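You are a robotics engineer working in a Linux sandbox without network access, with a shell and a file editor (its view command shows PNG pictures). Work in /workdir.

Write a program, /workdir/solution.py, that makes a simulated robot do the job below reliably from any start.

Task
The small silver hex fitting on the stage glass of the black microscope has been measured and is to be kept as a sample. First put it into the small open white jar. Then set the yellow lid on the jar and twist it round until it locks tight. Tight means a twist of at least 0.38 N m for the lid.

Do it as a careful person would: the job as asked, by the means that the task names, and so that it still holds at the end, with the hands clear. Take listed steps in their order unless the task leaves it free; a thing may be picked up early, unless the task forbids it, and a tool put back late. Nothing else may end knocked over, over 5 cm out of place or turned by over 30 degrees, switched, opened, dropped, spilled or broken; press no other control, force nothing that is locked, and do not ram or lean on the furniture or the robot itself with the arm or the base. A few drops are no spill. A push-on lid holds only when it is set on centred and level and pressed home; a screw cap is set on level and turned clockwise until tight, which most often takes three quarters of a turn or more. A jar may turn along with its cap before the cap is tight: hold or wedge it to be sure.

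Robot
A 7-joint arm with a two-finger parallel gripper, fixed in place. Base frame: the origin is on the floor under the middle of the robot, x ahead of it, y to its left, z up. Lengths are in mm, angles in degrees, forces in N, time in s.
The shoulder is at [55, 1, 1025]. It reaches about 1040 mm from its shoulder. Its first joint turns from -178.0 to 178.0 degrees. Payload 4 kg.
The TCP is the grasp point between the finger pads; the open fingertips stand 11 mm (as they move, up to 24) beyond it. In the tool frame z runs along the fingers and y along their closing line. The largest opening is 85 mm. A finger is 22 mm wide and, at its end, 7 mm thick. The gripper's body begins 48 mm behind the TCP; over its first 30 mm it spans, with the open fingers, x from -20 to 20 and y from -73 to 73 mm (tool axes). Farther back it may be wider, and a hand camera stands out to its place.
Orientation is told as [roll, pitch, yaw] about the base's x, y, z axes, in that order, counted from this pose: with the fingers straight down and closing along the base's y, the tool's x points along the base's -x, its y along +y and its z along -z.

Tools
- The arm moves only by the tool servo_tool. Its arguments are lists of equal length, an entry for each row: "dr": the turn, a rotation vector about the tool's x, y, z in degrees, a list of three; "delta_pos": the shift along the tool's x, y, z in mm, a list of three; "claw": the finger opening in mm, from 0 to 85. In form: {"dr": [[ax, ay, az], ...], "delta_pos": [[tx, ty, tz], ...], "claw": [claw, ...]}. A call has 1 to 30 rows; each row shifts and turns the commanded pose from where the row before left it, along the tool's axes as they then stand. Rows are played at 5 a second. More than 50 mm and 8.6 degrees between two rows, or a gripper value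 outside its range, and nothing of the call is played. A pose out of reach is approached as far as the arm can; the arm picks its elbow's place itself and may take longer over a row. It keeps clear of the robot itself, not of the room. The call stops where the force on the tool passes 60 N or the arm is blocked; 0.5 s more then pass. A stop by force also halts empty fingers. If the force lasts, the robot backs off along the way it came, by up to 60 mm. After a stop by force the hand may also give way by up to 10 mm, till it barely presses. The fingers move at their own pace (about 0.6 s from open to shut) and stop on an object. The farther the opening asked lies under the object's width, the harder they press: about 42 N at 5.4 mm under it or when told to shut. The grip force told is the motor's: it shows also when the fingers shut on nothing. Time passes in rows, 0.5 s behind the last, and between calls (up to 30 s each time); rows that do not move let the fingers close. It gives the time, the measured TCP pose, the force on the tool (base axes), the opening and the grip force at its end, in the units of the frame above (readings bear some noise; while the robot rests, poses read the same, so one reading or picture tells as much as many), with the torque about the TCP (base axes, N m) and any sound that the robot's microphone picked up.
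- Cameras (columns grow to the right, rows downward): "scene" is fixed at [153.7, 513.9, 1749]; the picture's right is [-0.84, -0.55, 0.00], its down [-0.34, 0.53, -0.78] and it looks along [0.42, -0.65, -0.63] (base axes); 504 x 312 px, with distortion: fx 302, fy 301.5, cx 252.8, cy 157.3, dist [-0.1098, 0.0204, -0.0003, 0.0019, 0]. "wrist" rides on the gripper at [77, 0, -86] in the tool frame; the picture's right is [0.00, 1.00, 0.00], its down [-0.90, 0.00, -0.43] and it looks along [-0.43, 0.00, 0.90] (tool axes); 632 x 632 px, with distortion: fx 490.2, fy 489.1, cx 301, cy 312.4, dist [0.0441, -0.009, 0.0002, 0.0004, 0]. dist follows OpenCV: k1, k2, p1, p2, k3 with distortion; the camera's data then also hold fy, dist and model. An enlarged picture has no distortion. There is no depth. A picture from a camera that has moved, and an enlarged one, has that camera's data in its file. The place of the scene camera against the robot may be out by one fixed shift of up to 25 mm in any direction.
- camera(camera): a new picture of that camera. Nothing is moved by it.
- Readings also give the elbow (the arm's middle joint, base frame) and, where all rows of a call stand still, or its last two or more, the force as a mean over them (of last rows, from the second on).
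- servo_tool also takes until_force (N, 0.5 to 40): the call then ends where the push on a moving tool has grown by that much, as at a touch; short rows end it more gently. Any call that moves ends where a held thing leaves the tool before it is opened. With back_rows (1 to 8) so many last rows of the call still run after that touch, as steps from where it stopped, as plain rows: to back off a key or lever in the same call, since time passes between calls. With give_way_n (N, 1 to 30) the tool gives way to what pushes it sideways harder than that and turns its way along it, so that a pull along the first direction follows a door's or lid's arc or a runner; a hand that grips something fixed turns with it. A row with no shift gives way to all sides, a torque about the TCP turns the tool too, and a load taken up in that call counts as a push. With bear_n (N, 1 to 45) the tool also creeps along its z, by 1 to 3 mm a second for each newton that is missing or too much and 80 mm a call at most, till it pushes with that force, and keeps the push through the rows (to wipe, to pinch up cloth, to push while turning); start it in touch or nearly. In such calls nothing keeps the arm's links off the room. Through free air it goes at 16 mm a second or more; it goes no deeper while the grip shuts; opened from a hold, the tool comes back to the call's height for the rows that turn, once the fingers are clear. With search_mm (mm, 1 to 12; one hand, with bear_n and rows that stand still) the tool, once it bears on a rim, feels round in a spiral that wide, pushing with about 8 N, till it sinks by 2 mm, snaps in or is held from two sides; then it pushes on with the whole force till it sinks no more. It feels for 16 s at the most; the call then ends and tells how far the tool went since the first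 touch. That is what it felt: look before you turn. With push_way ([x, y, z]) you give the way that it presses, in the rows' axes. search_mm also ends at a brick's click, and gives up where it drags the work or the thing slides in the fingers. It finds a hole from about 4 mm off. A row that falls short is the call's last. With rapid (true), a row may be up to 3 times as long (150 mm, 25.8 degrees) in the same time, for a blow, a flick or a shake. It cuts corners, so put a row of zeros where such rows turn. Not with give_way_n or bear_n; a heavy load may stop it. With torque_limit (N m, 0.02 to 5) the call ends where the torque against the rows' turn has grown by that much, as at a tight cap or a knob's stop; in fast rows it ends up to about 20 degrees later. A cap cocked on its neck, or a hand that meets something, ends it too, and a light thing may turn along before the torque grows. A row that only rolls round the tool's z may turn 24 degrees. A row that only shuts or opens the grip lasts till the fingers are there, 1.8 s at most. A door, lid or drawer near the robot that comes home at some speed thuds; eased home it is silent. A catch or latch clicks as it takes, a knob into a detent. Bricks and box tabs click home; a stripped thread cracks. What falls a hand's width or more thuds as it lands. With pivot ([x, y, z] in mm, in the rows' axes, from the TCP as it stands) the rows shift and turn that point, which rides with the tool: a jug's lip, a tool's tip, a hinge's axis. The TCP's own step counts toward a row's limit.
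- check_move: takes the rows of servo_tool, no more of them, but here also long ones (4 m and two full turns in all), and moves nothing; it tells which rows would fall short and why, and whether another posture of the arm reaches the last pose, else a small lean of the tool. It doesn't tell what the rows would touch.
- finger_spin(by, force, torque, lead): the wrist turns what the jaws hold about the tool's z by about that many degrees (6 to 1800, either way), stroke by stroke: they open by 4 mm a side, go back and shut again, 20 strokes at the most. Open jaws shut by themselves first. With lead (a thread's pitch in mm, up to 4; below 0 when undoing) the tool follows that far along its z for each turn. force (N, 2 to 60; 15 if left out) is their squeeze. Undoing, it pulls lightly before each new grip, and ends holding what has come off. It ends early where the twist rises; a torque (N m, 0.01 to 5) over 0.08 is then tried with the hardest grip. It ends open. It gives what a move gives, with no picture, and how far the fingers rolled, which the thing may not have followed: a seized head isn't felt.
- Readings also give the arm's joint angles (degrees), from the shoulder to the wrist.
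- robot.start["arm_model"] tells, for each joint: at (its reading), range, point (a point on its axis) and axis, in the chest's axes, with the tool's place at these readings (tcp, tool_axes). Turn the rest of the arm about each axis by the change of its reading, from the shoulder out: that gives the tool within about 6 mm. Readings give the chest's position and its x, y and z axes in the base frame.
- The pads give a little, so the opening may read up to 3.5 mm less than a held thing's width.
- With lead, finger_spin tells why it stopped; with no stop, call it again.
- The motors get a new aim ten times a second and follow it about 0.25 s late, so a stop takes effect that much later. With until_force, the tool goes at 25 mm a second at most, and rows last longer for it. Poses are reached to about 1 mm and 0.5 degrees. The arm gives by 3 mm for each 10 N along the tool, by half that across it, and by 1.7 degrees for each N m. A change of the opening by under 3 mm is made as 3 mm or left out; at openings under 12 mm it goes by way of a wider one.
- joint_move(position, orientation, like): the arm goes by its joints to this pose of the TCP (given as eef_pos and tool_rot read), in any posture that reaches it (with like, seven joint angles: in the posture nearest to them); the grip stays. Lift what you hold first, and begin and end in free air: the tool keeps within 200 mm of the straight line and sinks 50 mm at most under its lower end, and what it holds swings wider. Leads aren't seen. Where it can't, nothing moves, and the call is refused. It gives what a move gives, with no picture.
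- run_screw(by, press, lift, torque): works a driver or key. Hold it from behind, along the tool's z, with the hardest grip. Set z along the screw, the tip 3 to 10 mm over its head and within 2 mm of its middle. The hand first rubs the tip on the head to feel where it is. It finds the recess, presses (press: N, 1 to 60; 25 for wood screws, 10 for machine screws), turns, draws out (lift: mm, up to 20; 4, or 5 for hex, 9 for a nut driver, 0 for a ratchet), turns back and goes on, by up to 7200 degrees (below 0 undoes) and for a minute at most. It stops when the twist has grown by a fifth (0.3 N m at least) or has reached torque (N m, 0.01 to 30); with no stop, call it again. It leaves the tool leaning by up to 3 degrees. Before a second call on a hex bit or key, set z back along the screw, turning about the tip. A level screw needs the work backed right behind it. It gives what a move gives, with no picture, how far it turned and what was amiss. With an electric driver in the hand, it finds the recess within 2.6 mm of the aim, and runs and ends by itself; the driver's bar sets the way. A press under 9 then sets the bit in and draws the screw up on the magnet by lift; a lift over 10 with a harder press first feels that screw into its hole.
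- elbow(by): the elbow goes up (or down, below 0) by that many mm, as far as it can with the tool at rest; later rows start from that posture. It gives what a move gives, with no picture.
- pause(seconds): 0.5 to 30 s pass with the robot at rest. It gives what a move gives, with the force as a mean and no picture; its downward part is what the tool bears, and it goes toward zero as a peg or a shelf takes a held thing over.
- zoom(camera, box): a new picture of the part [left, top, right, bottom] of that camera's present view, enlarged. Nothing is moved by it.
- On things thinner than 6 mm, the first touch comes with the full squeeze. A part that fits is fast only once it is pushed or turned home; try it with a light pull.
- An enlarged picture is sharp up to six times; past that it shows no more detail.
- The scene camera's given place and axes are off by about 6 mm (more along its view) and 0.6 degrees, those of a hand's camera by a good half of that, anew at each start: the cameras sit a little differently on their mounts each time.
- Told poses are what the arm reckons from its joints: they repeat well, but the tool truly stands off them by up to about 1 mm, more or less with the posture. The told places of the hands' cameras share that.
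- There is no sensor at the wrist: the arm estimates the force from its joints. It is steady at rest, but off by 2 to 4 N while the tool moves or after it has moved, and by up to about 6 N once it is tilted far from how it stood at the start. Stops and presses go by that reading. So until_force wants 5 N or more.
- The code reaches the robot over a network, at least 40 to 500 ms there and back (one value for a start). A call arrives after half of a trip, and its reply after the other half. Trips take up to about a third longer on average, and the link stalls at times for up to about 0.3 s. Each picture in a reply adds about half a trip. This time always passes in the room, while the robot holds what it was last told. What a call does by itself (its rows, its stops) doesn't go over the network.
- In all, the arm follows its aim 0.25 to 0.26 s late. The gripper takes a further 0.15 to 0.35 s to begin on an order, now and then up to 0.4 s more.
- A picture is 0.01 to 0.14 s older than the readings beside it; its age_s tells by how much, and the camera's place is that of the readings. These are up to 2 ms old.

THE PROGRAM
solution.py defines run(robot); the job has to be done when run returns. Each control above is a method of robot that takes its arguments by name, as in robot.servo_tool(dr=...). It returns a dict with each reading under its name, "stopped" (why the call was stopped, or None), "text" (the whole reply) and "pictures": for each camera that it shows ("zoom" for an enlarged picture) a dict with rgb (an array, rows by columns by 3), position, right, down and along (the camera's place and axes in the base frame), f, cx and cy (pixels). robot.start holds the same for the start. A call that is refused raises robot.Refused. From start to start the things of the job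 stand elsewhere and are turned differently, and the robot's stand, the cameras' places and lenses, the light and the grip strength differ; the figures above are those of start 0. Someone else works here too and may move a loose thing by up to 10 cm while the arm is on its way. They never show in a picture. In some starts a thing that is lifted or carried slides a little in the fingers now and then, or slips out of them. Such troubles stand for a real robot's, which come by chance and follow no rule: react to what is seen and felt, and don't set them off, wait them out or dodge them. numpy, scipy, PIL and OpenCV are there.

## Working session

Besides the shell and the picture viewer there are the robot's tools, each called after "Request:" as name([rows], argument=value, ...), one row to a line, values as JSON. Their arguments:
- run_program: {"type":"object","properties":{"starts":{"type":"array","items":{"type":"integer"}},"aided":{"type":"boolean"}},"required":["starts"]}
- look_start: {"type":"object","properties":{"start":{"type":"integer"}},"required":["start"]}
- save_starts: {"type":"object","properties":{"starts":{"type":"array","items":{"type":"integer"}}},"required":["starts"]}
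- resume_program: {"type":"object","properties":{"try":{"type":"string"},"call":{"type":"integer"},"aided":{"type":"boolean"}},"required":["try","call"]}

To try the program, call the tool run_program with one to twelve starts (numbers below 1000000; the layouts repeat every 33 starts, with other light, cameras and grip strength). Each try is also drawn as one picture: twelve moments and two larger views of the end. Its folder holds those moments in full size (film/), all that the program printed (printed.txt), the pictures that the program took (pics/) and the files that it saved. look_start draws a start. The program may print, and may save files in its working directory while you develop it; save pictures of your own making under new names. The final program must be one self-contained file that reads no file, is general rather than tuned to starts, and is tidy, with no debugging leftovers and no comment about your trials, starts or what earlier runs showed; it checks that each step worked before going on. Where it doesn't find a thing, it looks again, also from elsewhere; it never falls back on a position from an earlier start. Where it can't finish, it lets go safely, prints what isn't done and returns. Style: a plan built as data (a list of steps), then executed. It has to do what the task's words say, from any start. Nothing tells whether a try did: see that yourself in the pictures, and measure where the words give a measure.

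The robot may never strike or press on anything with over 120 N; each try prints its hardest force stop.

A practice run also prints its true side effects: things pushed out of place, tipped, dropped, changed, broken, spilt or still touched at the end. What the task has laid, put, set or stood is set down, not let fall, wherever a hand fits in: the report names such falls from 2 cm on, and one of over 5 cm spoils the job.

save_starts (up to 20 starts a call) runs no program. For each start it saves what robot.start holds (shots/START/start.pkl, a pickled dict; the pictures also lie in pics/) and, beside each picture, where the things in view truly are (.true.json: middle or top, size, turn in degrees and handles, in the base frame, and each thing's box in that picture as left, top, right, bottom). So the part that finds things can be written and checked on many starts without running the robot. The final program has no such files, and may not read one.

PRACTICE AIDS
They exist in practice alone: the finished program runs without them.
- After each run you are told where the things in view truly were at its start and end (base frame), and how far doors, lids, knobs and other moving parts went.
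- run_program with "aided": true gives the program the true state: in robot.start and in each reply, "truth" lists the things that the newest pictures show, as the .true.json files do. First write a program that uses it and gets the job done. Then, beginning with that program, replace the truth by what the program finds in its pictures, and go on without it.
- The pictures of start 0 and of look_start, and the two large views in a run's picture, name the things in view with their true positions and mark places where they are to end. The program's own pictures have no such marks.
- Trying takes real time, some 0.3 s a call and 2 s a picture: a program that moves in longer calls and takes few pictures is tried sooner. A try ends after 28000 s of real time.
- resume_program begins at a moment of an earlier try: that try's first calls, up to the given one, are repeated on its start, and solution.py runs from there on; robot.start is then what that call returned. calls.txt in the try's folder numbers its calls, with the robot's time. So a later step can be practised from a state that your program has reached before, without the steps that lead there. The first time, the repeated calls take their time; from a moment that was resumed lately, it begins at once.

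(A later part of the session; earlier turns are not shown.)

```bash
cd /workdir && cat src/c_view.py
```

```text
class View:
    """A picture and its camera. For the wrist camera, mount is its error in the tool frame: shift and turn."""

    def __init__(self, picture, hand=None, gap=None, mount=np.zeros(6)):
        self.picture, self.hand, self.gap = picture, hand, gap
        self.focal = np.array([picture["f"], picture.get("fy", picture["f"])])
        self.middle = np.array([picture["cx"], picture["cy"]])
        self.lens = np.array(picture.get("dist", np.zeros(5)), float)
        self.remount(mount)
        rgb = picture["rgb"].astype(np.float32)
        self.light = np.log(rgb.mean(2) + 10)
        yellow = np.log((rgb[..., 1] + 10) / (rgb[..., 2] + 10))
        self.yellow = yellow - np.median(yellow)
        self.hidden = np.zeros(self.light.shape, np.float32)
        if hand is not None:
            for part in finger_parts(gap):
                part = np.vstack([part, part + (0, 4 * np.sign(part[0, 1]), 0)])
                outline = cv2.convexHull(self.project(hand.p + part @ hand.R.T).clip(-3000, 3000).astype(np.int32))
                cv2.fillConvexPoly(self.hidden, outline, np.nan)

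    def remount(self, mount):
        self.position = np.array(self.picture["position"], float)
        self.axes = np.column_stack([self.picture[name] for name in ("right", "down", "along")])
        if self.hand is not None:
            self.position = self.position + self.hand.R @ mount[:3]
            self.axes = turned(self.hand.R @ mount[3:]) @ self.axes

    def project(self, points):
        ray = (points - self.position) @ self.axes
        x, y = np.moveaxis(np.clip(ray[..., :2] / np.maximum(ray[..., 2:], 1e-3), -9, 9), -1, 0)
        k1, k2, p1, p2, _ = self.lens
        r2 = np.minimum(x * x + y * y, 1.6)
        gain = 1 + k1 * r2 + k2 * r2 * r2
        bent = np.stack([x * gain + 2 * p1 * x * y + p2 * (r2 + 2 * x * x),
                         y * gain + 2 * p2 * x * y + p1 * (r2 + 2 * y * y)], -1)
        return self.middle + self.focal * bent

    def on_level(self, pixels, z):
        """Where the rays of these pixels meet the level z."""
        flat = ((np.asarray(pixels, float) - self.middle) / self.focal).reshape(-1, 1, 2)
        flat = cv2.undistortPoints(flat, np.eye(3), self.lens)[:, 0]
        rays = np.column_stack([flat, np.ones(len(flat))]) @ self.axes.T
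        return self.position + rays * (z - self.position[2]) / rays[:, 2:]

    def detail(self, finest, coarsest):
        """How much the light varies between these two sizes in pixels."""
        return abs(blurred(self.light, finest) - blurred(self.light, coarsest))

    def sample(self, image, points):
        """The image's values at these points of the room; NaN where they are out of sight."""
        u, v = np.moveaxis(self.project(points), -1, 0)
        return map_coordinates(image + self.hidden, [v, u], order=1, cval=np.nan)


def blurred(image, pixels):
    return cv2.GaussianBlur(image, (0, 0), pixels)


def average(values, least=0.5):
    """The mean along the last axis of what is in sight; NaN where too little of it is."""
    seen = np.isfinite(values)
    mean = np.where(seen, values, 0).sum(-1) / np.maximum(seen.sum(-1), 1)
    return np.where(seen.mean(-1) >= least, mean, np.nan)


def search(score, centre, spans, steps, refinements=0):
    """The best place on a grid, then on ever finer ones round it, and its score."""
    steps = np.array(steps, float)
    for _ in range(refinements + 1):
        places = grid(centre, spans, steps).reshape(-1, len(steps))
        scores = np.concatenate([score(places[k:k + 4000]) for k in range(0, len(places), 4000)])
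        scores = np.nan_to_num(scores, nan=-9.0)
        centre, spans, steps = places[scores.argmax()], steps, steps / 3
    return centre, float(scores.max())


def peaks(places, scores, count, spacing):
    """So many of the best places, apart from each other; those without a score above 0 are left out."""
    scores = np.nan_to_num(scores)
    for _ in range(count):
        if np.any(scores > 0):
            place = places[scores.argmax()]
            scores = scores * (np.linalg.norm(places - place, axis=1) > spacing)
            yield place


def placed(shape, places):
    """Copies of a shape's points at places (x, y) or (x, y, yaw)."""
    yaw = np.radians(places[:, 2:3]) if places.shape[1] > 2 else np.zeros((len(places), 1))
    c, s, (x, y, z) = np.cos(yaw), np.sin(yaw), shape.T
    return np.stack([places[:, :1] + c * x - s * y, places[:, 1:2] + s * x + c * y, z + 0 * c], -1)


def square(half, z, count):
    along = np.linspace(-0.85, 0.85, count) * GLASS_HALF
    return np.array([p for a in along for side in (-half, half) for p in ((a, side, z), (side, a, z))])


def find_glass(view, shoulder):
    """The microscope's frame, from the light square of glass on the black stage; or None."""
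    pane = at_level(grid((0, 0), (55, 55), (27.5, 27.5)), GLASS_Z)
    wings = at_level(grid((0, 0), (100, 195), (20, 15)), GLASS_Z)
    wings = wings[abs(wings[:, 1]) > 125]

    def light(shape, places):
        return view.sample(view.light, placed(shape, places))

    def contrast(places):
        glass, black = light(pane, places), light(square(97, GLASS_Z, 6), places)
        spread = sum(average(abs(part - average(part)[:, None])) for part in (glass, black))
        return average(glass, 0.7) - average(black, 0.7) - 1.5 * spread

    def edges(width):
        inside, outside = square(GLASS_HALF - width, GLASS_Z, 12), square(GLASS_HALF + width, GLASS_Z, 12)
        return lambda places: average(np.clip(light(inside, places) - light(outside, places), -0.6, 0.6), 0.8)

    place, score = search(contrast, (*shoulder[:2], 0), (1000, 1000, 30), (20, 20, 30))
    place, _ = search(edges(8), place, (28, 28, 45), (4, 4, 3))
    place, sharpness = search(edges(2.5), place, (8, 8, 4), (1.6, 1.6, 1), 2)
    view.debug = (score, sharpness)
    if score < 0.25 or sharpness < 0.33:
        return None
    ahead = bearing(at(place, 0) - shoulder)
    ways = np.array([(*place[:2], ahead + wrap(place[2] + turn - ahead, 180)) for turn in (0, 90)])
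    tone = np.nanmedian(light(square(97, GLASS_Z, 6), ways))
    unlike_stage = np.nan_to_num(average(np.minimum(abs(light(wings, ways) - tone), 0.7), 0.2), nan=0.3)
    view.debug += tuple(unlike_stage)
    way = ways[np.argmin(unlike_stage + 0.004 * abs(ways[:, 2] - ahead))]
    return Site(way[:2], way[2])


def find_jar(view, near, reach):
    """The middle of the open jar's rim, from the white rim, the dark mouth and the orange band; or None."""
    facing = bearing(view.position - near)
    front = circle(1.0, 24)[np.cos(np.radians(np.arange(24) * 15 - facing)) > 0.2]

    def ring(image, radius, places, count=24):
        return view.sample(image, placed(circle(radius, count) + UP * RIM_Z, places))

    def looks(places):
        mouth = average(ring(view.light, 19.5, places)) - average(ring(view.light, 11, places, 8))
        band = average(view.sample(view.yellow, placed(front * 22.5 + UP * (RIM_Z - 14), places)))
        band = band - average(ring(view.yellow, 16, places, 8))
        return np.minimum(mouth, 2.5 * band)

    def rim(places):
        top = ring(view.light, 19.5, places, 60)
        return average(np.clip(2 * top - ring(view.light, 17.3, places, 60) - ring(view.light, 21.7, places, 60),
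                               -0.8, 0.8), 0.3)

    places = grid(near[:2], (reach, reach), (2.5, 2.5)).reshape(-1, 2)
    fits = [search(rim, place, (5, 5), (0.8, 0.8), 2) for place in peaks(places, looks(places), 5, 10)]
    place, sharpness = max(fits, key=lambda fit: fit[1], default=(None, 0))
    view.debug = (sharpness,)
    return at(place, RIM_Z) if sharpness > 0.5 else None


def lid_outline(view, middles, axis, width):
    """How sharply yellow ends at the outline of a lid with this axis, for each of these middles."""
    across = unit(np.cross(axis, view.axes[:, 0]))
    out = circle(1.0, 48) @ np.array([across, np.cross(axis, across), axis])
    facing = out @ (view.position - middles.mean(0)) > LID_R
    bottom, top = LID_R * out - LID_H / 2 * axis, (LID_R - 1) * out + LID_H / 2 * axis
    edge = middles[:, None] + np.where(facing[:, None], bottom, top)
    inside, outside = (view.sample(view.yellow, edge + out * d) for d in (-width, width))
    return average(np.clip(inside - outside, -0.7, 0.7), 0.35)


def find_lid(view, near, reach, top):
    """The middle of the lid, lying level with its top at this height; or None."""
    def disc(places):
        inside = view.sample(view.yellow, placed(np.vstack([circle(17, 8), circle(7, 3)]) + UP * top, places))
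        return average(np.minimum(inside, 0.8), 0.7)

    def outline(width):
        return lambda places: lid_outline(view, at_level(places, top - LID_H / 2), UP, width)

    place, yellow = search(disc, near[:2], (reach, reach), (5, 5))
    place, _ = search(outline(4), place, (20, 20), (2, 2))
    place, sharpness = search(outline(1.2), place, (4, 4), (0.8, 0.8), 2)
    view.debug = (yellow, sharpness)
    return at(place, top - LID_H / 2) if yellow > 0.5 and sharpness > 0.3 else None


def fitting_edges(axes, sight):
    """Points on the edges of a fitting with these axes that are seen from this direction, and the ways across
    the edges; the points are counted from its middle."""
    sight = axes.T @ unit(sight)
    corners, side = circle(HEX_R, 6), unit(np.cross(UP, sight) + 1e-6) * STUB_R
    lines = [(corners[k - 1] + z * UP, corners[k] + z * UP) for k in range(6) for z in (0, HEX_H)]
    lines += [(corner, corner + HEX_H * UP) for corner in corners]
    lines += [(s * side + z * UP, s * side + (z + 9) * UP) for s in (-1, 1) for z in (HEX_H, HEX_H + 9)]
    points = [a + (b - a) * t for a, b in lines for t in (0.2, 0.4, 0.6, 0.8)]
    along = [b - a for a, b in lines for _ in range(4)]
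    for radius, z, count in ((STUB_R - 0.3, FITTING_H, 24), (BORE_R, FITTING_H, 12), (STUB_R, HEX_H, 20),
                             (BORE_R, 0, 12)):
        points += list(circle(radius, count) + z * UP)
        along += list(np.cross(UP, circle(1, count)))
    points, across = np.array(points), np.cross(along, sight)
    ray = points[:, None] + np.arange(1, 36)[:, None] * sight
    flats = (ray @ (circle(1, 12)[1::2]).T).max(-1)
    radius, z = np.hypot(ray[..., 0], ray[..., 1]), ray[..., 2]
    solid = (z > 0.2) & ((flats < 12.7) & (z < HEX_H - 0.2) | (radius < STUB_R - 0.5) & (z < FITTING_H - 0.2))
    seen = ~solid.any(1)
    across = across / np.maximum(np.linalg.norm(across, axis=1, keepdims=True), 1e-6)
    return (points[seen] - UP * FITTING_H / 2) @ axes.T, across[seen] @ axes.T


def fit_fitting(view, tilt, heading, near, reach, step, width, refinements=0):
    """The best score and pose of a fitting that rests so near this place: the picture changes across its edges,
    and not along them."""
    axes, z = turned(UP * heading) @ turned((0, tilt, 0)) @ turned(UP * 30), near[2] + RESTS[tilt]
    sight = unit(view.position - at(near, z))
    points, across = fitting_edges(axes, sight)

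    def outline(places):
        edges = at_level(places, z)[:, None] + points
        over, along = (abs(view.sample(view.light, edges + way) - view.sample(view.light, edges - way))
                       for way in (width * across, width * np.cross(across, sight)))
        return np.nan_to_num(np.clip((over - along) / 0.12, -1, 1)).mean(1)

    place, score = search(outline, near[:2], (reach, reach), (step, step), refinements)
    return score, Pose(at(place, z), axes)


def match_fitting(view, near, reach):
    """The best score and pose of the fitting's middle, as it stands or lies on the level of near."""
    ways = [(tilt, heading) for tilt in RESTS for heading in range(0, 360 if tilt % 180 else 60, 20)]
    rough = [(*fit_fitting(view, *way, near, reach, 2.0, 1.3), *way) for way in ways]
    return max((fit_fitting(view, tilt, heading + turn, at(pose.p, near[2]), 2.4, 0.8, 0.8, 1)
                for _, pose, tilt, heading in sorted(rough, key=lambda fit: -fit[0])[:3] for turn in (-8, -4, 0, 4, 8)),
               key=lambda fit: fit[0])


def find_fitting(view, near, reach):
    """The fitting's pose in a near view, or None."""
    score, pose = match_fitting(view, near, reach)
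    view.debug = (score, angle(pose.R[2, 2]))
    return pose if score > 0.5 else None


def pick_out_fitting(view, places):
    """The fitting's pose at one of these many places, trying those with the finest detail first; or None."""
    promise = view.sample(blurred(view.detail(0.8, 1.6), 6), places + UP * FITTING_H / 2)
    colour, best = np.ptp(np.log(view.picture["rgb"] + 10.0), axis=2), (0.52, None)
    for place in peaks(places, promise, 14, 16):
        score, pose = match_fitting(view, place, 14)
        if score > best[0] and average(view.sample(colour, pose.p + circle(8) @ view.axes.T)) < 0.28:
            best = score, pose
        if best[0] > 0.6:
            break
    view.debug = (best[0],)
    return best[1]


def find_held_lid(view, expected):
    """The pose of the lid's middle between the fingers, where it may have slid or swung; or None."""
    plane, fits = view.hand.R[:, [0, 2]].T, []
    for swing in range(-24, 25, 2):
        axes = turned(view.hand.R[:, 1] * swing) @ expected.R

        def outline(width):
            return lambda shifts: lid_outline(view, expected.p + shifts @ plane, axes[:, 2], width)

        shift, _ = search(outline(1.5), (0, 0), (12, 12), (1, 1))
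        shift, score = search(outline(0.6), shift, (2, 2), (0.4, 0.4))
        fits.append((score - 0.01 * abs(swing) - 0.01 * np.linalg.norm(shift),
                     Pose(expected.p + shift @ plane, axes)))
    score, pose = max(fits, key=lambda fit: fit[0])
    view.debug = (score,)
    return pose if score > 0.2 else None


def jar_shows(view, rim):
    """Whether the jar's orange band shows where it would be with its rim there."""
    front = np.array([toward(bearing(view.position - rim) + a) for a in range(-40, 41, 5)])
    band = max(average(view.sample(view.yellow, rim + front * 22.5 - UP * drop), 0.2) for drop in range(10, 19))
    view.debug = (band,)
    return band > 0.3


def jar_is_filled(view, rim):
    """Whether something shows through the jar's mouth, against its plain floor."""
    floor = at_level(grid(rim[:2], (20, 20), (1, 1)), COUNTER_Z + 4)
    mouth = floor + (view.position - floor) * (RIM_Z - floor[0, 2]) / (view.position[2] - floor[0, 2])
    seen = (np.hypot(*(floor - rim)[:, :2].T) < 19) & (np.hypot(*(mouth - rim)[:, :2].T) < MOUTH_R - 4)
    edges = np.nanpercentile(view.sample(view.detail(1.5, 4), floor[seen]), 95)
    view.debug = (edges,)
    return bool(edges > 0.07)


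def fingertip_pixels(views):
    """The tips of the open fingers, which show alike in all views: their places in the tool frame, and pixels."""
    view, light = views[0], np.mean([view.light for view in views], axis=0)
    hand, half = view.hand, view.gap / 2 - 0.3
    edges = np.array([((9.5, half + y, 10), (1, 0, 1)) for y in (1, 1.5, 2, 3.5, 5)]
                     + [((x, half, 11), (0, -1, 0)) for x in range(-6, 7, 3)]
                     + [((-10.7, half, z), (0, -1, 0)) for z in range(-14, 3, 4)]
                     + [((10.7, half + 1.6, z), (0, 1, 0)) for z in range(-14, 3, 4)])
    points, to_light = np.moveaxis(np.vstack([edges, edges * (1, -1, 1)]), 1, 0)

    def pixels(points, errors):
        """Each row of errors is a shift of the fingers and their turn about the tool's z."""
        skew = np.radians(errors[:, None, 3:]) * np.cross(UP, points)
        return view.project(hand.p + (points + errors[:, None, :3] + skew) @ hand.R.T)

    def contrast(width):
        def score(errors):
            bright, dark = (map_coordinates(light, pixels(points + d * to_light, errors).T[::-1], order=1)
                            for d in (width, -width))
            return np.clip(bright - dark, -0.9, 0.9).mean(0)
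        return score

    error, _ = search(contrast(0.9), np.zeros(4), (14, 14, 18, 0), (1, 1, 1, 1))
    error, _ = search(contrast(0.3), error, (2, 1.2, 2.4, 2), (0.4, 0.3, 0.4, 0.4), 2)
    tips = np.array([(0, -half, 10), (0, half, 10)])
    view.debug = (*error, _)
    return tips, pixels(tips, error[None])[0]


def mount_error(views, centre):
    """The wrist camera's error on its mount, from the fingertips and from how the counter's grain shifts
    between the views; or None."""
    spots = grid(centre[:2], (200, 200), (1, 1))
    ground = at_level(spots, COUNTER_Z).reshape(*spots.shape[:2], 3)
    maps = [view.sample(view.light - blurred(view.light, 12), ground) for view in views]
    pairs = []
    for (i, first), (j, second) in itertools.combinations(enumerate(maps), 2):
        ours, theirs = [], []
        for r, c in itertools.product(range(32, 370, 24), repeat=2):
            patch, field = first[r - 16:r + 17, c - 16:c + 17], second[r - 30:r + 31, c - 30:c + 31]
            if np.isnan(patch).any() or np.isnan(field).any():
                continue
            match = cv2.matchTemplate(field, patch, cv2.TM_CCOEFF_NORMED)
            a, b = np.unravel_index(match.argmax(), match.shape)
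            if match[a, b] > 0.7 and 0 < a < 28 and 0 < b < 28:
                shift = [(lo - hi) / (2 * (lo + hi - 2 * peak)) for lo, peak, hi in
                         (match[a - 1:a + 2, b], match[a, b - 1:b + 2])]
                ours.append(ground[r, c])
                theirs.append(ground[r, c] + (a - 14 + shift[0], b - 14 + shift[1], 0))
        if len(ours) >= 8:
            pairs.append((views[i], views[i].project(np.array(ours)), views[j], views[j].project(np.array(theirs))))

    def misfit(errors):
        """The errors are those of the mount and, last, of the counter's height as the arm reckons it."""
        for view in views:
            view.remount(errors[:6])
        z = COUNTER_Z + errors[6]
        gaps = np.concatenate([(a.on_level(u, z) - b.on_level(v, z))[:, :2].ravel() for a, u, b, v in pairs])
        fingers = 5 * np.mean([view.project(view.hand.p + tips @ view.hand.R.T) - pixels for view in views], 0).ravel()
        return np.concatenate([np.tanh(gaps / 3) * 3 * np.sqrt(1600 / len(gaps)), fingers,
                               errors * (0.5, 0.5, 0.5, 4, 4, 4, 2)])

    if len(pairs) < 3:
        return None
    tips, pixels = fingertip_pixels(views)
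    fit = least_squares(misfit, np.zeros(7), x_scale=(1, 1, 1, 0.2, 0.2, 0.2, 1))
    views[0].debug = (len(pairs), len(fit.fun), np.median(abs(fit.fun)), *fit.fun[-11:-7] / 5, fit.x[6])
    return fit.x[:6] if np.median(abs(misfit(fit.x))) < 1.0 else None
```

```bash
cd /workdir && sed -n 1,380p src/d_job.py
```

```text
def hand_at(point, heading, tilt, beyond=14.0):
    """The pose that has this point between the fingers, so far beyond the TCP."""
    R = tool(heading, tilt)
    return Pose(point - beyond * R[:, 2], R)


def drawn_back(pose, back, up=0.0):
    return shifted(pose, UP * up - toward(heading_of(pose.R)) * back)


def withdrawn(pose, back, up=0.0):
    return shifted(pose, UP * up - pose.R[:, 2] * back)


def lowest(pose, opening):
    """The height of the hand's lowest point."""
    return (pose.p + hand_points(opening) @ pose.R.T)[:, 2].min()


def is_lying(fitting):
    return abs(fitting.R[2, 2]) < 0.7


class Rover:
    """Gets the hand about the microscope, and looks."""

    def __init__(self, robot):
        self.robot, self.arm = robot, Arm(robot)
        self.kinematics = self.arm.kinematics
        self.site = self.jar = self.held = None
        self.mount, self.searches = np.zeros(6), Counter()

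    def look(self):
        self.arm.rest()
        return View(self.robot.camera(camera="wrist")["pictures"]["wrist"], self.arm.pose, self.arm.gap, self.mount)

    def azimuth(self, point):
        return bearing(point - self.kinematics.shoulder)

    def gaps(self, poses, opening, floor, things=(), postures=None):
        """The rows of gaps round the hand at these poses, and one for the arm."""
        postures = map(self.kinematics.posture, poses) if postures is None else postures
        arm = self.site.distance(np.array([self.kinematics.links(joints) for joints in postures])).min(1) - ARM_R
        return np.vstack([self.site.clearance(poses, opening, floor, things), arm])

    def merit(self, poses, opening, floor=0.0, things=()):
        """Up to 1 where these poses are easy for the arm and leave room round it; below 0 where they fail."""
        ease = min(map(self.kinematics.ease, poses))
        return ease if ease < 0 else min(ease, (self.gaps(poses, opening, floor, things).min() - 3) / 17)

    def best(self, plans, opening, floor=0.0, things=()):
        """The best of these plans, each a cost and a list of poses."""
        rated = [(self.merit(poses, opening, floor, things), cost, poses) for cost, poses in plans]
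        rated = [(merit - cost, poses) for merit, cost, poses in rated if merit > 0]
        if not rated:
            raise Setback("there is no room for the hand")
        return max(rated, key=lambda plan: plan[0])[1]

    def vantage(self, target, distance, aside, tilt):
        """A pose that aims the camera at the target, from about this side and tilt."""
        plans = []
        for turn, lean in itertools.product(range(-60, 61, 15), range(-20, 41, 10)):
            R = tool(self.azimuth(target) + aside + turn, tilt + lean)
            pose = Pose(target - R @ (CAMERA + distance * CAMERA_AIM), R)
            plans.append((0.004 * abs(turn) + 0.012 * abs(lean), [pose]))
        return self.best(plans, 85, CLUTTER_Z + 15)[0]

    def hub(self, azimuth, tilt):
        """A pose near the robot and high up, clear of the mast, and of the microscope wherever that stands."""
        wrist, R = at(self.kinematics.shoulder + toward(max(azimuth, -10)) * 100, 1450), tool(azimuth, tilt)
        return Pose(wrist + self.kinematics.hand_length * R[:, 2], R)

    def is_clear(self, poses, postures):
        """Whether the arm has room on this way; near its ends, about as much as there will do."""
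        jar = [] if self.jar is None else [self.jar + UP * 15 * bool(self.held)]
        gaps = self.gaps(poses, round(self.arm.gap), CLUTTER_Z, jar, postures)
        gone = np.linspace(0, np.linalg.norm(poses[-1].p - poses[0].p), len(poses))
        enough = np.minimum(gaps[:, :1] + 0.08 * gone, gaps[:, -1:] + 0.08 * gone[::-1])
        return np.all(gaps > np.minimum(25, enough - 3))

    def can_swing(self, start, end):
        """Whether turning the joints evenly takes the hand on a clear and fairly straight way."""
        postures = np.linspace(start, end, 25)
        path = [self.kinematics.pose(joints) for joints in postures]
        points = np.array([pose.p for pose in path])
        line = np.linspace(points[0], points[-1], 50)
        stray = np.linalg.norm(points[:, None] - line, axis=-1).min(1).max()
        return stray < 150 and points[:, 2].min() > line[:, 2].min() - 30 and self.is_clear(path, postures)

    def can_move(self, start, end):
        """Whether the straight way between two poses is clear, and easy for the arm."""
        path = [start] + between(start, end, 20, 7)
        postures = np.array([self.kinematics.posture(pose) for pose in path])
        return (min(map(self.kinematics.ease, path[1:])) > 0 and abs(np.diff(postures[:, 3:], axis=0)).max() < 25
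                and self.is_clear(path, postures))

    def waypoints(self, goal, tilts, places):
        """The present pose, poses in free air with these tilts at these places, and the goal."""
        ends = self.arm.pose, goal
        poses = [withdrawn(end, back, up) for end in ends for back, up in ((0, 70), (0, 200), (70, 0), (140, 50))]
        for place in itertools.starmap(self.site.point, itertools.product(*places)):
            poses += [Pose(place, tool(self.azimuth(place) + turn, tilt))
                      for tilt in tilts for turn in (-90, -45, 0, 60)]
        return [ends[0], *(pose for pose in poses if self.merit([pose], 85, CLUTTER_Z) > 0.15), goal]

    def route(self, poses, passable):
        """The cheapest way by some of these poses from the first to the last; a load is kept from the counter's edge."""
        joints = np.array([self.arm.joints] + [self.kinematics.posture(pose) for pose in poses[1:]])
        points = np.array([pose.p for pose in poses])
        costs = 40 + abs(joints[:, None] - joints).max(-1) + 0.3 * np.linalg.norm(points[:, None] - points, axis=-1)
        if self.held:
            costs += 3 * np.maximum(0, COUNTER_EDGE + 150 - self.site.local(points)[:, 0])
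        chain = cheapest_chain(costs, lambda a, b: passable(poses[a], poses[b], joints[a], joints[b]))
        if chain is None:
            raise Setback("there is no clear way for the arm")
        return [poses[k] for k in chain]

    def go(self, goal):
        """Bring the hand round the microscope to a pose in free air: by the joints, or straight if it is loaded."""
        if self.held:
            poses = self.waypoints(goal, (tilt_of(goal.R), 25), ((-220, -110, -30), (-40, 140, 310), (1070, 1205)))
            self.arm.move(*self.route(poses, lambda start, end, *_: self.can_move(start, end)))
        else:
            poses = self.waypoints(goal, (10, 50), ((-340, -170, 0), (-40, 160, 340), (1070, 1240)))
            for pose in self.route(poses, lambda _, __, start, end: self.can_swing(start, end)):
                self.arm.swing(pose)

    def seek(self, name, find, targets):
        """Look for a thing round one target after the other, and then round each from other sides."""
        if not self.held:
            self.arm.grip(85)
        self.searches[name] += 1
        for aside, target in itertools.product(np.roll((35, -80, -25), self.searches[name]), targets):
            tilt = tilt_of(self.arm.pose.R) if self.held else 65 if target[2] >= GLASS_Z else 15
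            try:
                self.go(self.vantage(target, 270, aside, tilt))
            except Setback:
                if self.held:
                    raise
                continue
            found = find(self.look(), target, 220)
            if found is not None:
                return found
        raise Setback(f"the {name} is not to be seen")


def find_loose_lid(view, near, reach):
    return find_lid(view, near, reach, COUNTER_Z + LID_H)


def find_capped_jar(view, near, reach):
    lid = find_lid(view, near, reach, CAPPED_Z)
    return None if lid is None else at(lid, RIM_Z)


class Job(Rover):
    """The steps of the job, and what is known of the things: None for one that has to be looked for."""

    def __init__(self, robot):
        super().__init__(robot)
        self.lid = self.fitting = self.home = None
        self.last_seen = {}
        self.calibrated = self.filled = self.capped = self.threaded = False
        self.firm_twists = 0

    @property
    def tight(self):
        return self.threaded and self.firm_twists >= 2

    # The workplace

    def find_microscope(self):
        self.arm.move(Pose(at(self.arm.pose.p, max(self.arm.pose.p[2], 1200)), self.arm.pose.R))
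        shoulder = self.kinematics.shoulder
        for azimuth in (-15, -55, 25, 65, -95, -35, 5, 45):
            self.arm.swing(self.hub(azimuth, 65))
            first = find_glass(self.look(), shoulder)
            if not first:
                continue
            dip = np.degrees(np.arctan2(1410 - GLASS_Z, apart(first.origin, shoulder) - 330))
            self.arm.swing(self.hub(self.azimuth(first.origin), np.clip(108 - dip, 50, 75)))
            second = find_glass(self.look(), shoulder)
            if second and apart(first.origin, second.origin) < 60:
                self.site = second
                return
        raise Setback("the microscope is not to be seen")

    def survey_counter(self):
        """Calibrate the wrist camera on the counter's grain, and note the jar and the lid if they show."""
        centre, views = self.site.point(*COUNTER_SPOTS[0], COUNTER_Z), []
        for distance, aside, tilt in ((390, 0, 50), (300, -60, 35), (260, 0, 0), (300, 60, 15), (300, -110, 10)):
            with contextlib.suppress(Setback):
                self.go(self.vantage(centre, distance, aside, tilt))
                views.append(self.look())
        mount = mount_error(views, centre)
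        if mount is None:
            raise Setback("the views of the counter do not agree")
        self.mount, self.calibrated = mount, True
        for view in reversed(views):
            self.lid = find_loose_lid(view, centre, 280) if self.lid is None else self.lid
            self.jar = find_jar(view, centre, 280) if self.jar is None else self.jar

    def lose(self, name, place):
        """Note that a thing has to be looked for, first round this place."""
        self.last_seen[name] = self.site.below(place)
        setattr(self, name, None)

    def places_to_look(self, name, spots):
        first = [self.last_seen[name]] if name in self.last_seen else []
        return first + [self.site.point(x, y, COUNTER_Z) for x, y in spots]

    def others(self, name):
        """Where the other loose things are."""
        things = {"jar": self.jar, "lid": None if self.capped else self.lid,
                  "fitting": None if self.filled or self.fitting is None else self.fitting.p}
        return [place for other, place in things.items() if other != name and place is not None]

    # Holding things

    def grasp_plan(self, point, heading, tilt, beyond=15.0, width=20):
        """The poses for taking a low thing at this point: looking from just behind, lifting, and holding."""
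        grasp = hand_at(point, heading, tilt, beyond)
        grasp = shifted(grasp, UP * max(0, self.site.below(point)[2] + 1.5 - lowest(grasp, width)))
        return [withdrawn(grasp, 55), shifted(grasp, UP * 5), grasp]

    def take(self, name, thing, narrowest, widest):
        """Shut the fingers on a thing with this pose; they push it to the middle between them."""
        opening = self.arm.claw
        self.arm.grip(0)
        if not narrowest < self.arm.gap < widest:
            self.arm.grip(opening)
            self.lose(name, thing.p)
            raise Setback(f"the fingers did not shut on the {name}")
        across = self.arm.pose.R[:, 1]
        centred = shifted(thing, across * (across @ (self.arm.pose.p - thing.p)))
        self.held = Hold(name, self.arm.gap, self.arm.pose, centred)

    def hold(self, thing):
        self.held = self.held._replace(hand=self.arm.pose, thing=thing)

    def holds(self, name):
        return self.held is not None and self.held.name == name

    @property
    def thing(self):
        """The pose of what the hand holds."""
        return moved_with(self.arm.pose, self.held.hand, self.held.thing)

    def check_hold(self):
        if self.arm.gap < self.held.gap - 6:
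            raise Setback(f"the {self.held.name} has slipped from the fingers")

    def release(self):
        self.arm.unload()
        self.arm.grip(min(85, self.held.gap + 15))
        self.held = None

    def put_aside(self):
        """Set what the hand holds down on a bare part of the counter, turned so that it can be taken again."""
        name, thing, arm = self.held.name, self.thing, self.arm
        spots = [self.site.point(x, y, COUNTER_Z + 30) for x in range(-170, -40, 30) for y in range(290, 440, 35)]
        spot = max(spots, key=lambda spot: min(130, *(apart(spot, other) for other in self.others(name)))
                   - 0.05 * apart(spot, thing.p))
        plans = []
        for turn in range(-180, 180, 20):
            down, laid = (spun(shifted(pose, spot - thing.p), spot, turn) for pose in (arm.pose, thing))
            again = next(self.fitting_plans(laid))[1] if is_lying(laid) else []
            plans.append((0.002 * abs(turn), [shifted(down, UP * 70), down, *again]))
        above, down, *_ = self.best(plans, 62, things=self.others(name))
        self.go(above)
        arm.move(down)
        self.let_go()

    def let_go(self):
        """Lower what the hand holds until it rests, open the fingers and draw them clear."""
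        self.arm.feel(-UP * (self.thing.p[2] - self.site.below(self.thing.p)[2]))
        self.lose(self.held.name, self.thing.p)
        self.release()
        self.back_off()

    def back_off(self):
        arm = self.arm
        if self.site and self.gaps([arm.pose], round(arm.gap), CLUTTER_Z).min() < 15:
            away = shifted(arm.pose, UP * 30) if self.held else withdrawn(arm.pose, 50, 10)
            arm.play(between(arm.pose, away, 10, 7), until_force=15)

    def recover(self):
        """After a setback: ease the hand, note what it has lost, and get it clear."""
        self.arm.unload()
        self.arm.play([self.arm.pose] * 5)
        if self.held and self.arm.gap < self.held.gap - 6:
            if self.jar is not None:
                self.lose("jar", self.jar)
            self.lose(self.held.name, self.thing.p)
            self.held = None
        if self.holds("jar"):
            self.let_go()
        self.back_off()

    def give_up(self):
        """Leave nothing in the hand."""
        if self.held:
            with contextlib.suppress(Setback, self.robot.Refused):
                self.put_aside()
        if self.held:
            self.let_go()

    # The jar

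    def jar_in(self, view, near, reach):
        """The jar's place in a view, or None; notes whether the lid is on it."""
        for capped in (self.capped, not self.capped) if self.filled and not self.held else (self.capped,):
            found = (find_capped_jar if capped else find_jar)(view, near, reach)
            if found is not None:
                if self.capped and not capped:
                    self.lose("lid", found)
                self.capped, self.threaded = capped, self.threaded and capped
                return found
        return None

    def locate_jar(self):
        self.jar = self.seek("jar", self.jar_in, self.places_to_look("jar", COUNTER_SPOTS))

    def spot_jar(self, view):
        """Update the jar's place from a near view; it is a setback if it is not about where it was."""
        found = self.jar_in(view, self.jar, 20)
        if found is None or apart(found, self.jar) > 15:
            self.lose("jar", self.jar)
            raise Setback("the jar is not where it was")
        self.jar = found

    def jar_hold(self, place, heading, tilt):
        """The poses for taking the jar by its top at this place, or leaving it there: above, behind, at it, lifted."""
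        pose = hand_at(at(place, JAR_GRIP_Z), heading, tilt)
        return [withdrawn(pose, 60, 50), withdrawn(pose, 60), pose, shifted(pose, UP * LIFT)]

    def room_to_hold(self, place):
        """The merit of the best steep hold on a jar at this place."""
        return max(self.merit(self.jar_hold(place, heading, JAR_TILTS[0]), 60) for heading in range(0, 360, 15))

    def room_to_turn(self, place):
        """The merit of turning the hand round and round above a jar at this place."""
        poses = [Pose(at(place, z), tool(self.azimuth(place) + turn))
                 for turn in range(0, 360, 30) for z in (982, 1030)]
        return min(self.merit(poses[:2], 62), (self.site.clearance(poses, 62).min() - 3) / 17)

    def jar_way(self, place, tilt):
        """Holds on the jar all along a low way to this place, round the base and the cases; or None."""
        start, end = self.site.local(self.jar), self.site.local(place)
        corners = [(start[0], min(start[1], LANE_Y)), (end[0], min(end[1], LANE_Y))]
        if min(start[1], end[1]) < BEFORE_BASE:
            corners[1:1] = [(LANE_X, y) for _, y in corners]
        corners = [self.jar, *(self.site.point(x, y, RIM_Z) for x, y in corners), place]
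        spots = [self.jar] + [spot for a, b in zip(corners, corners[1:])
                              for spot in np.linspace(a, b, int(np.ceil(apart(a, b) / 25)) + 1)[1:]] + [place]
        headings = np.arange(-180, 180, 6)
        holds = [[self.jar_hold(spot, self.site.yaw + heading, tilt) for heading in headings] for spot in spots]
        merits = np.array([[self.merit(hold if k in (0, len(spots) - 1) else hold[-1:], 60) for hold in row]
                           for k, row in enumerate(holds)])
        turns = abs(wrap(headings[:, None] - headings))
        picks = cheapest_picks(np.where(merits > 0, (1 - merits) ** 2 + 0.0002 * abs(headings), np.inf),
                               np.where(turns <= 18, 0.004 * turns, np.inf))
        return picks and [row[pick] for row, pick in zip(holds, picks)]

    def carry_jar(self, places, tilts):
        """Take the jar and carry it until it hangs above the first of these places that it can be brought to."""
        way = next(filter(None, itertools.starmap(self.jar_way, itertools.product(places, tilts))), None)
        if way is None:
            raise Setback("there is no clear way for the jar")
        (above, behind, grasp, _), planned = way[0], self.jar
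        self.arm.grip(60)
        self.go(above)
        self.spot_jar(self.look())
        self.arm.move(behind, until_force=10)
        self.spot_jar(self.look())
        if self.capped and not self.threaded:
            raise Setback("the jar cannot be carried by its loose lid")
        if self.home is None:
```

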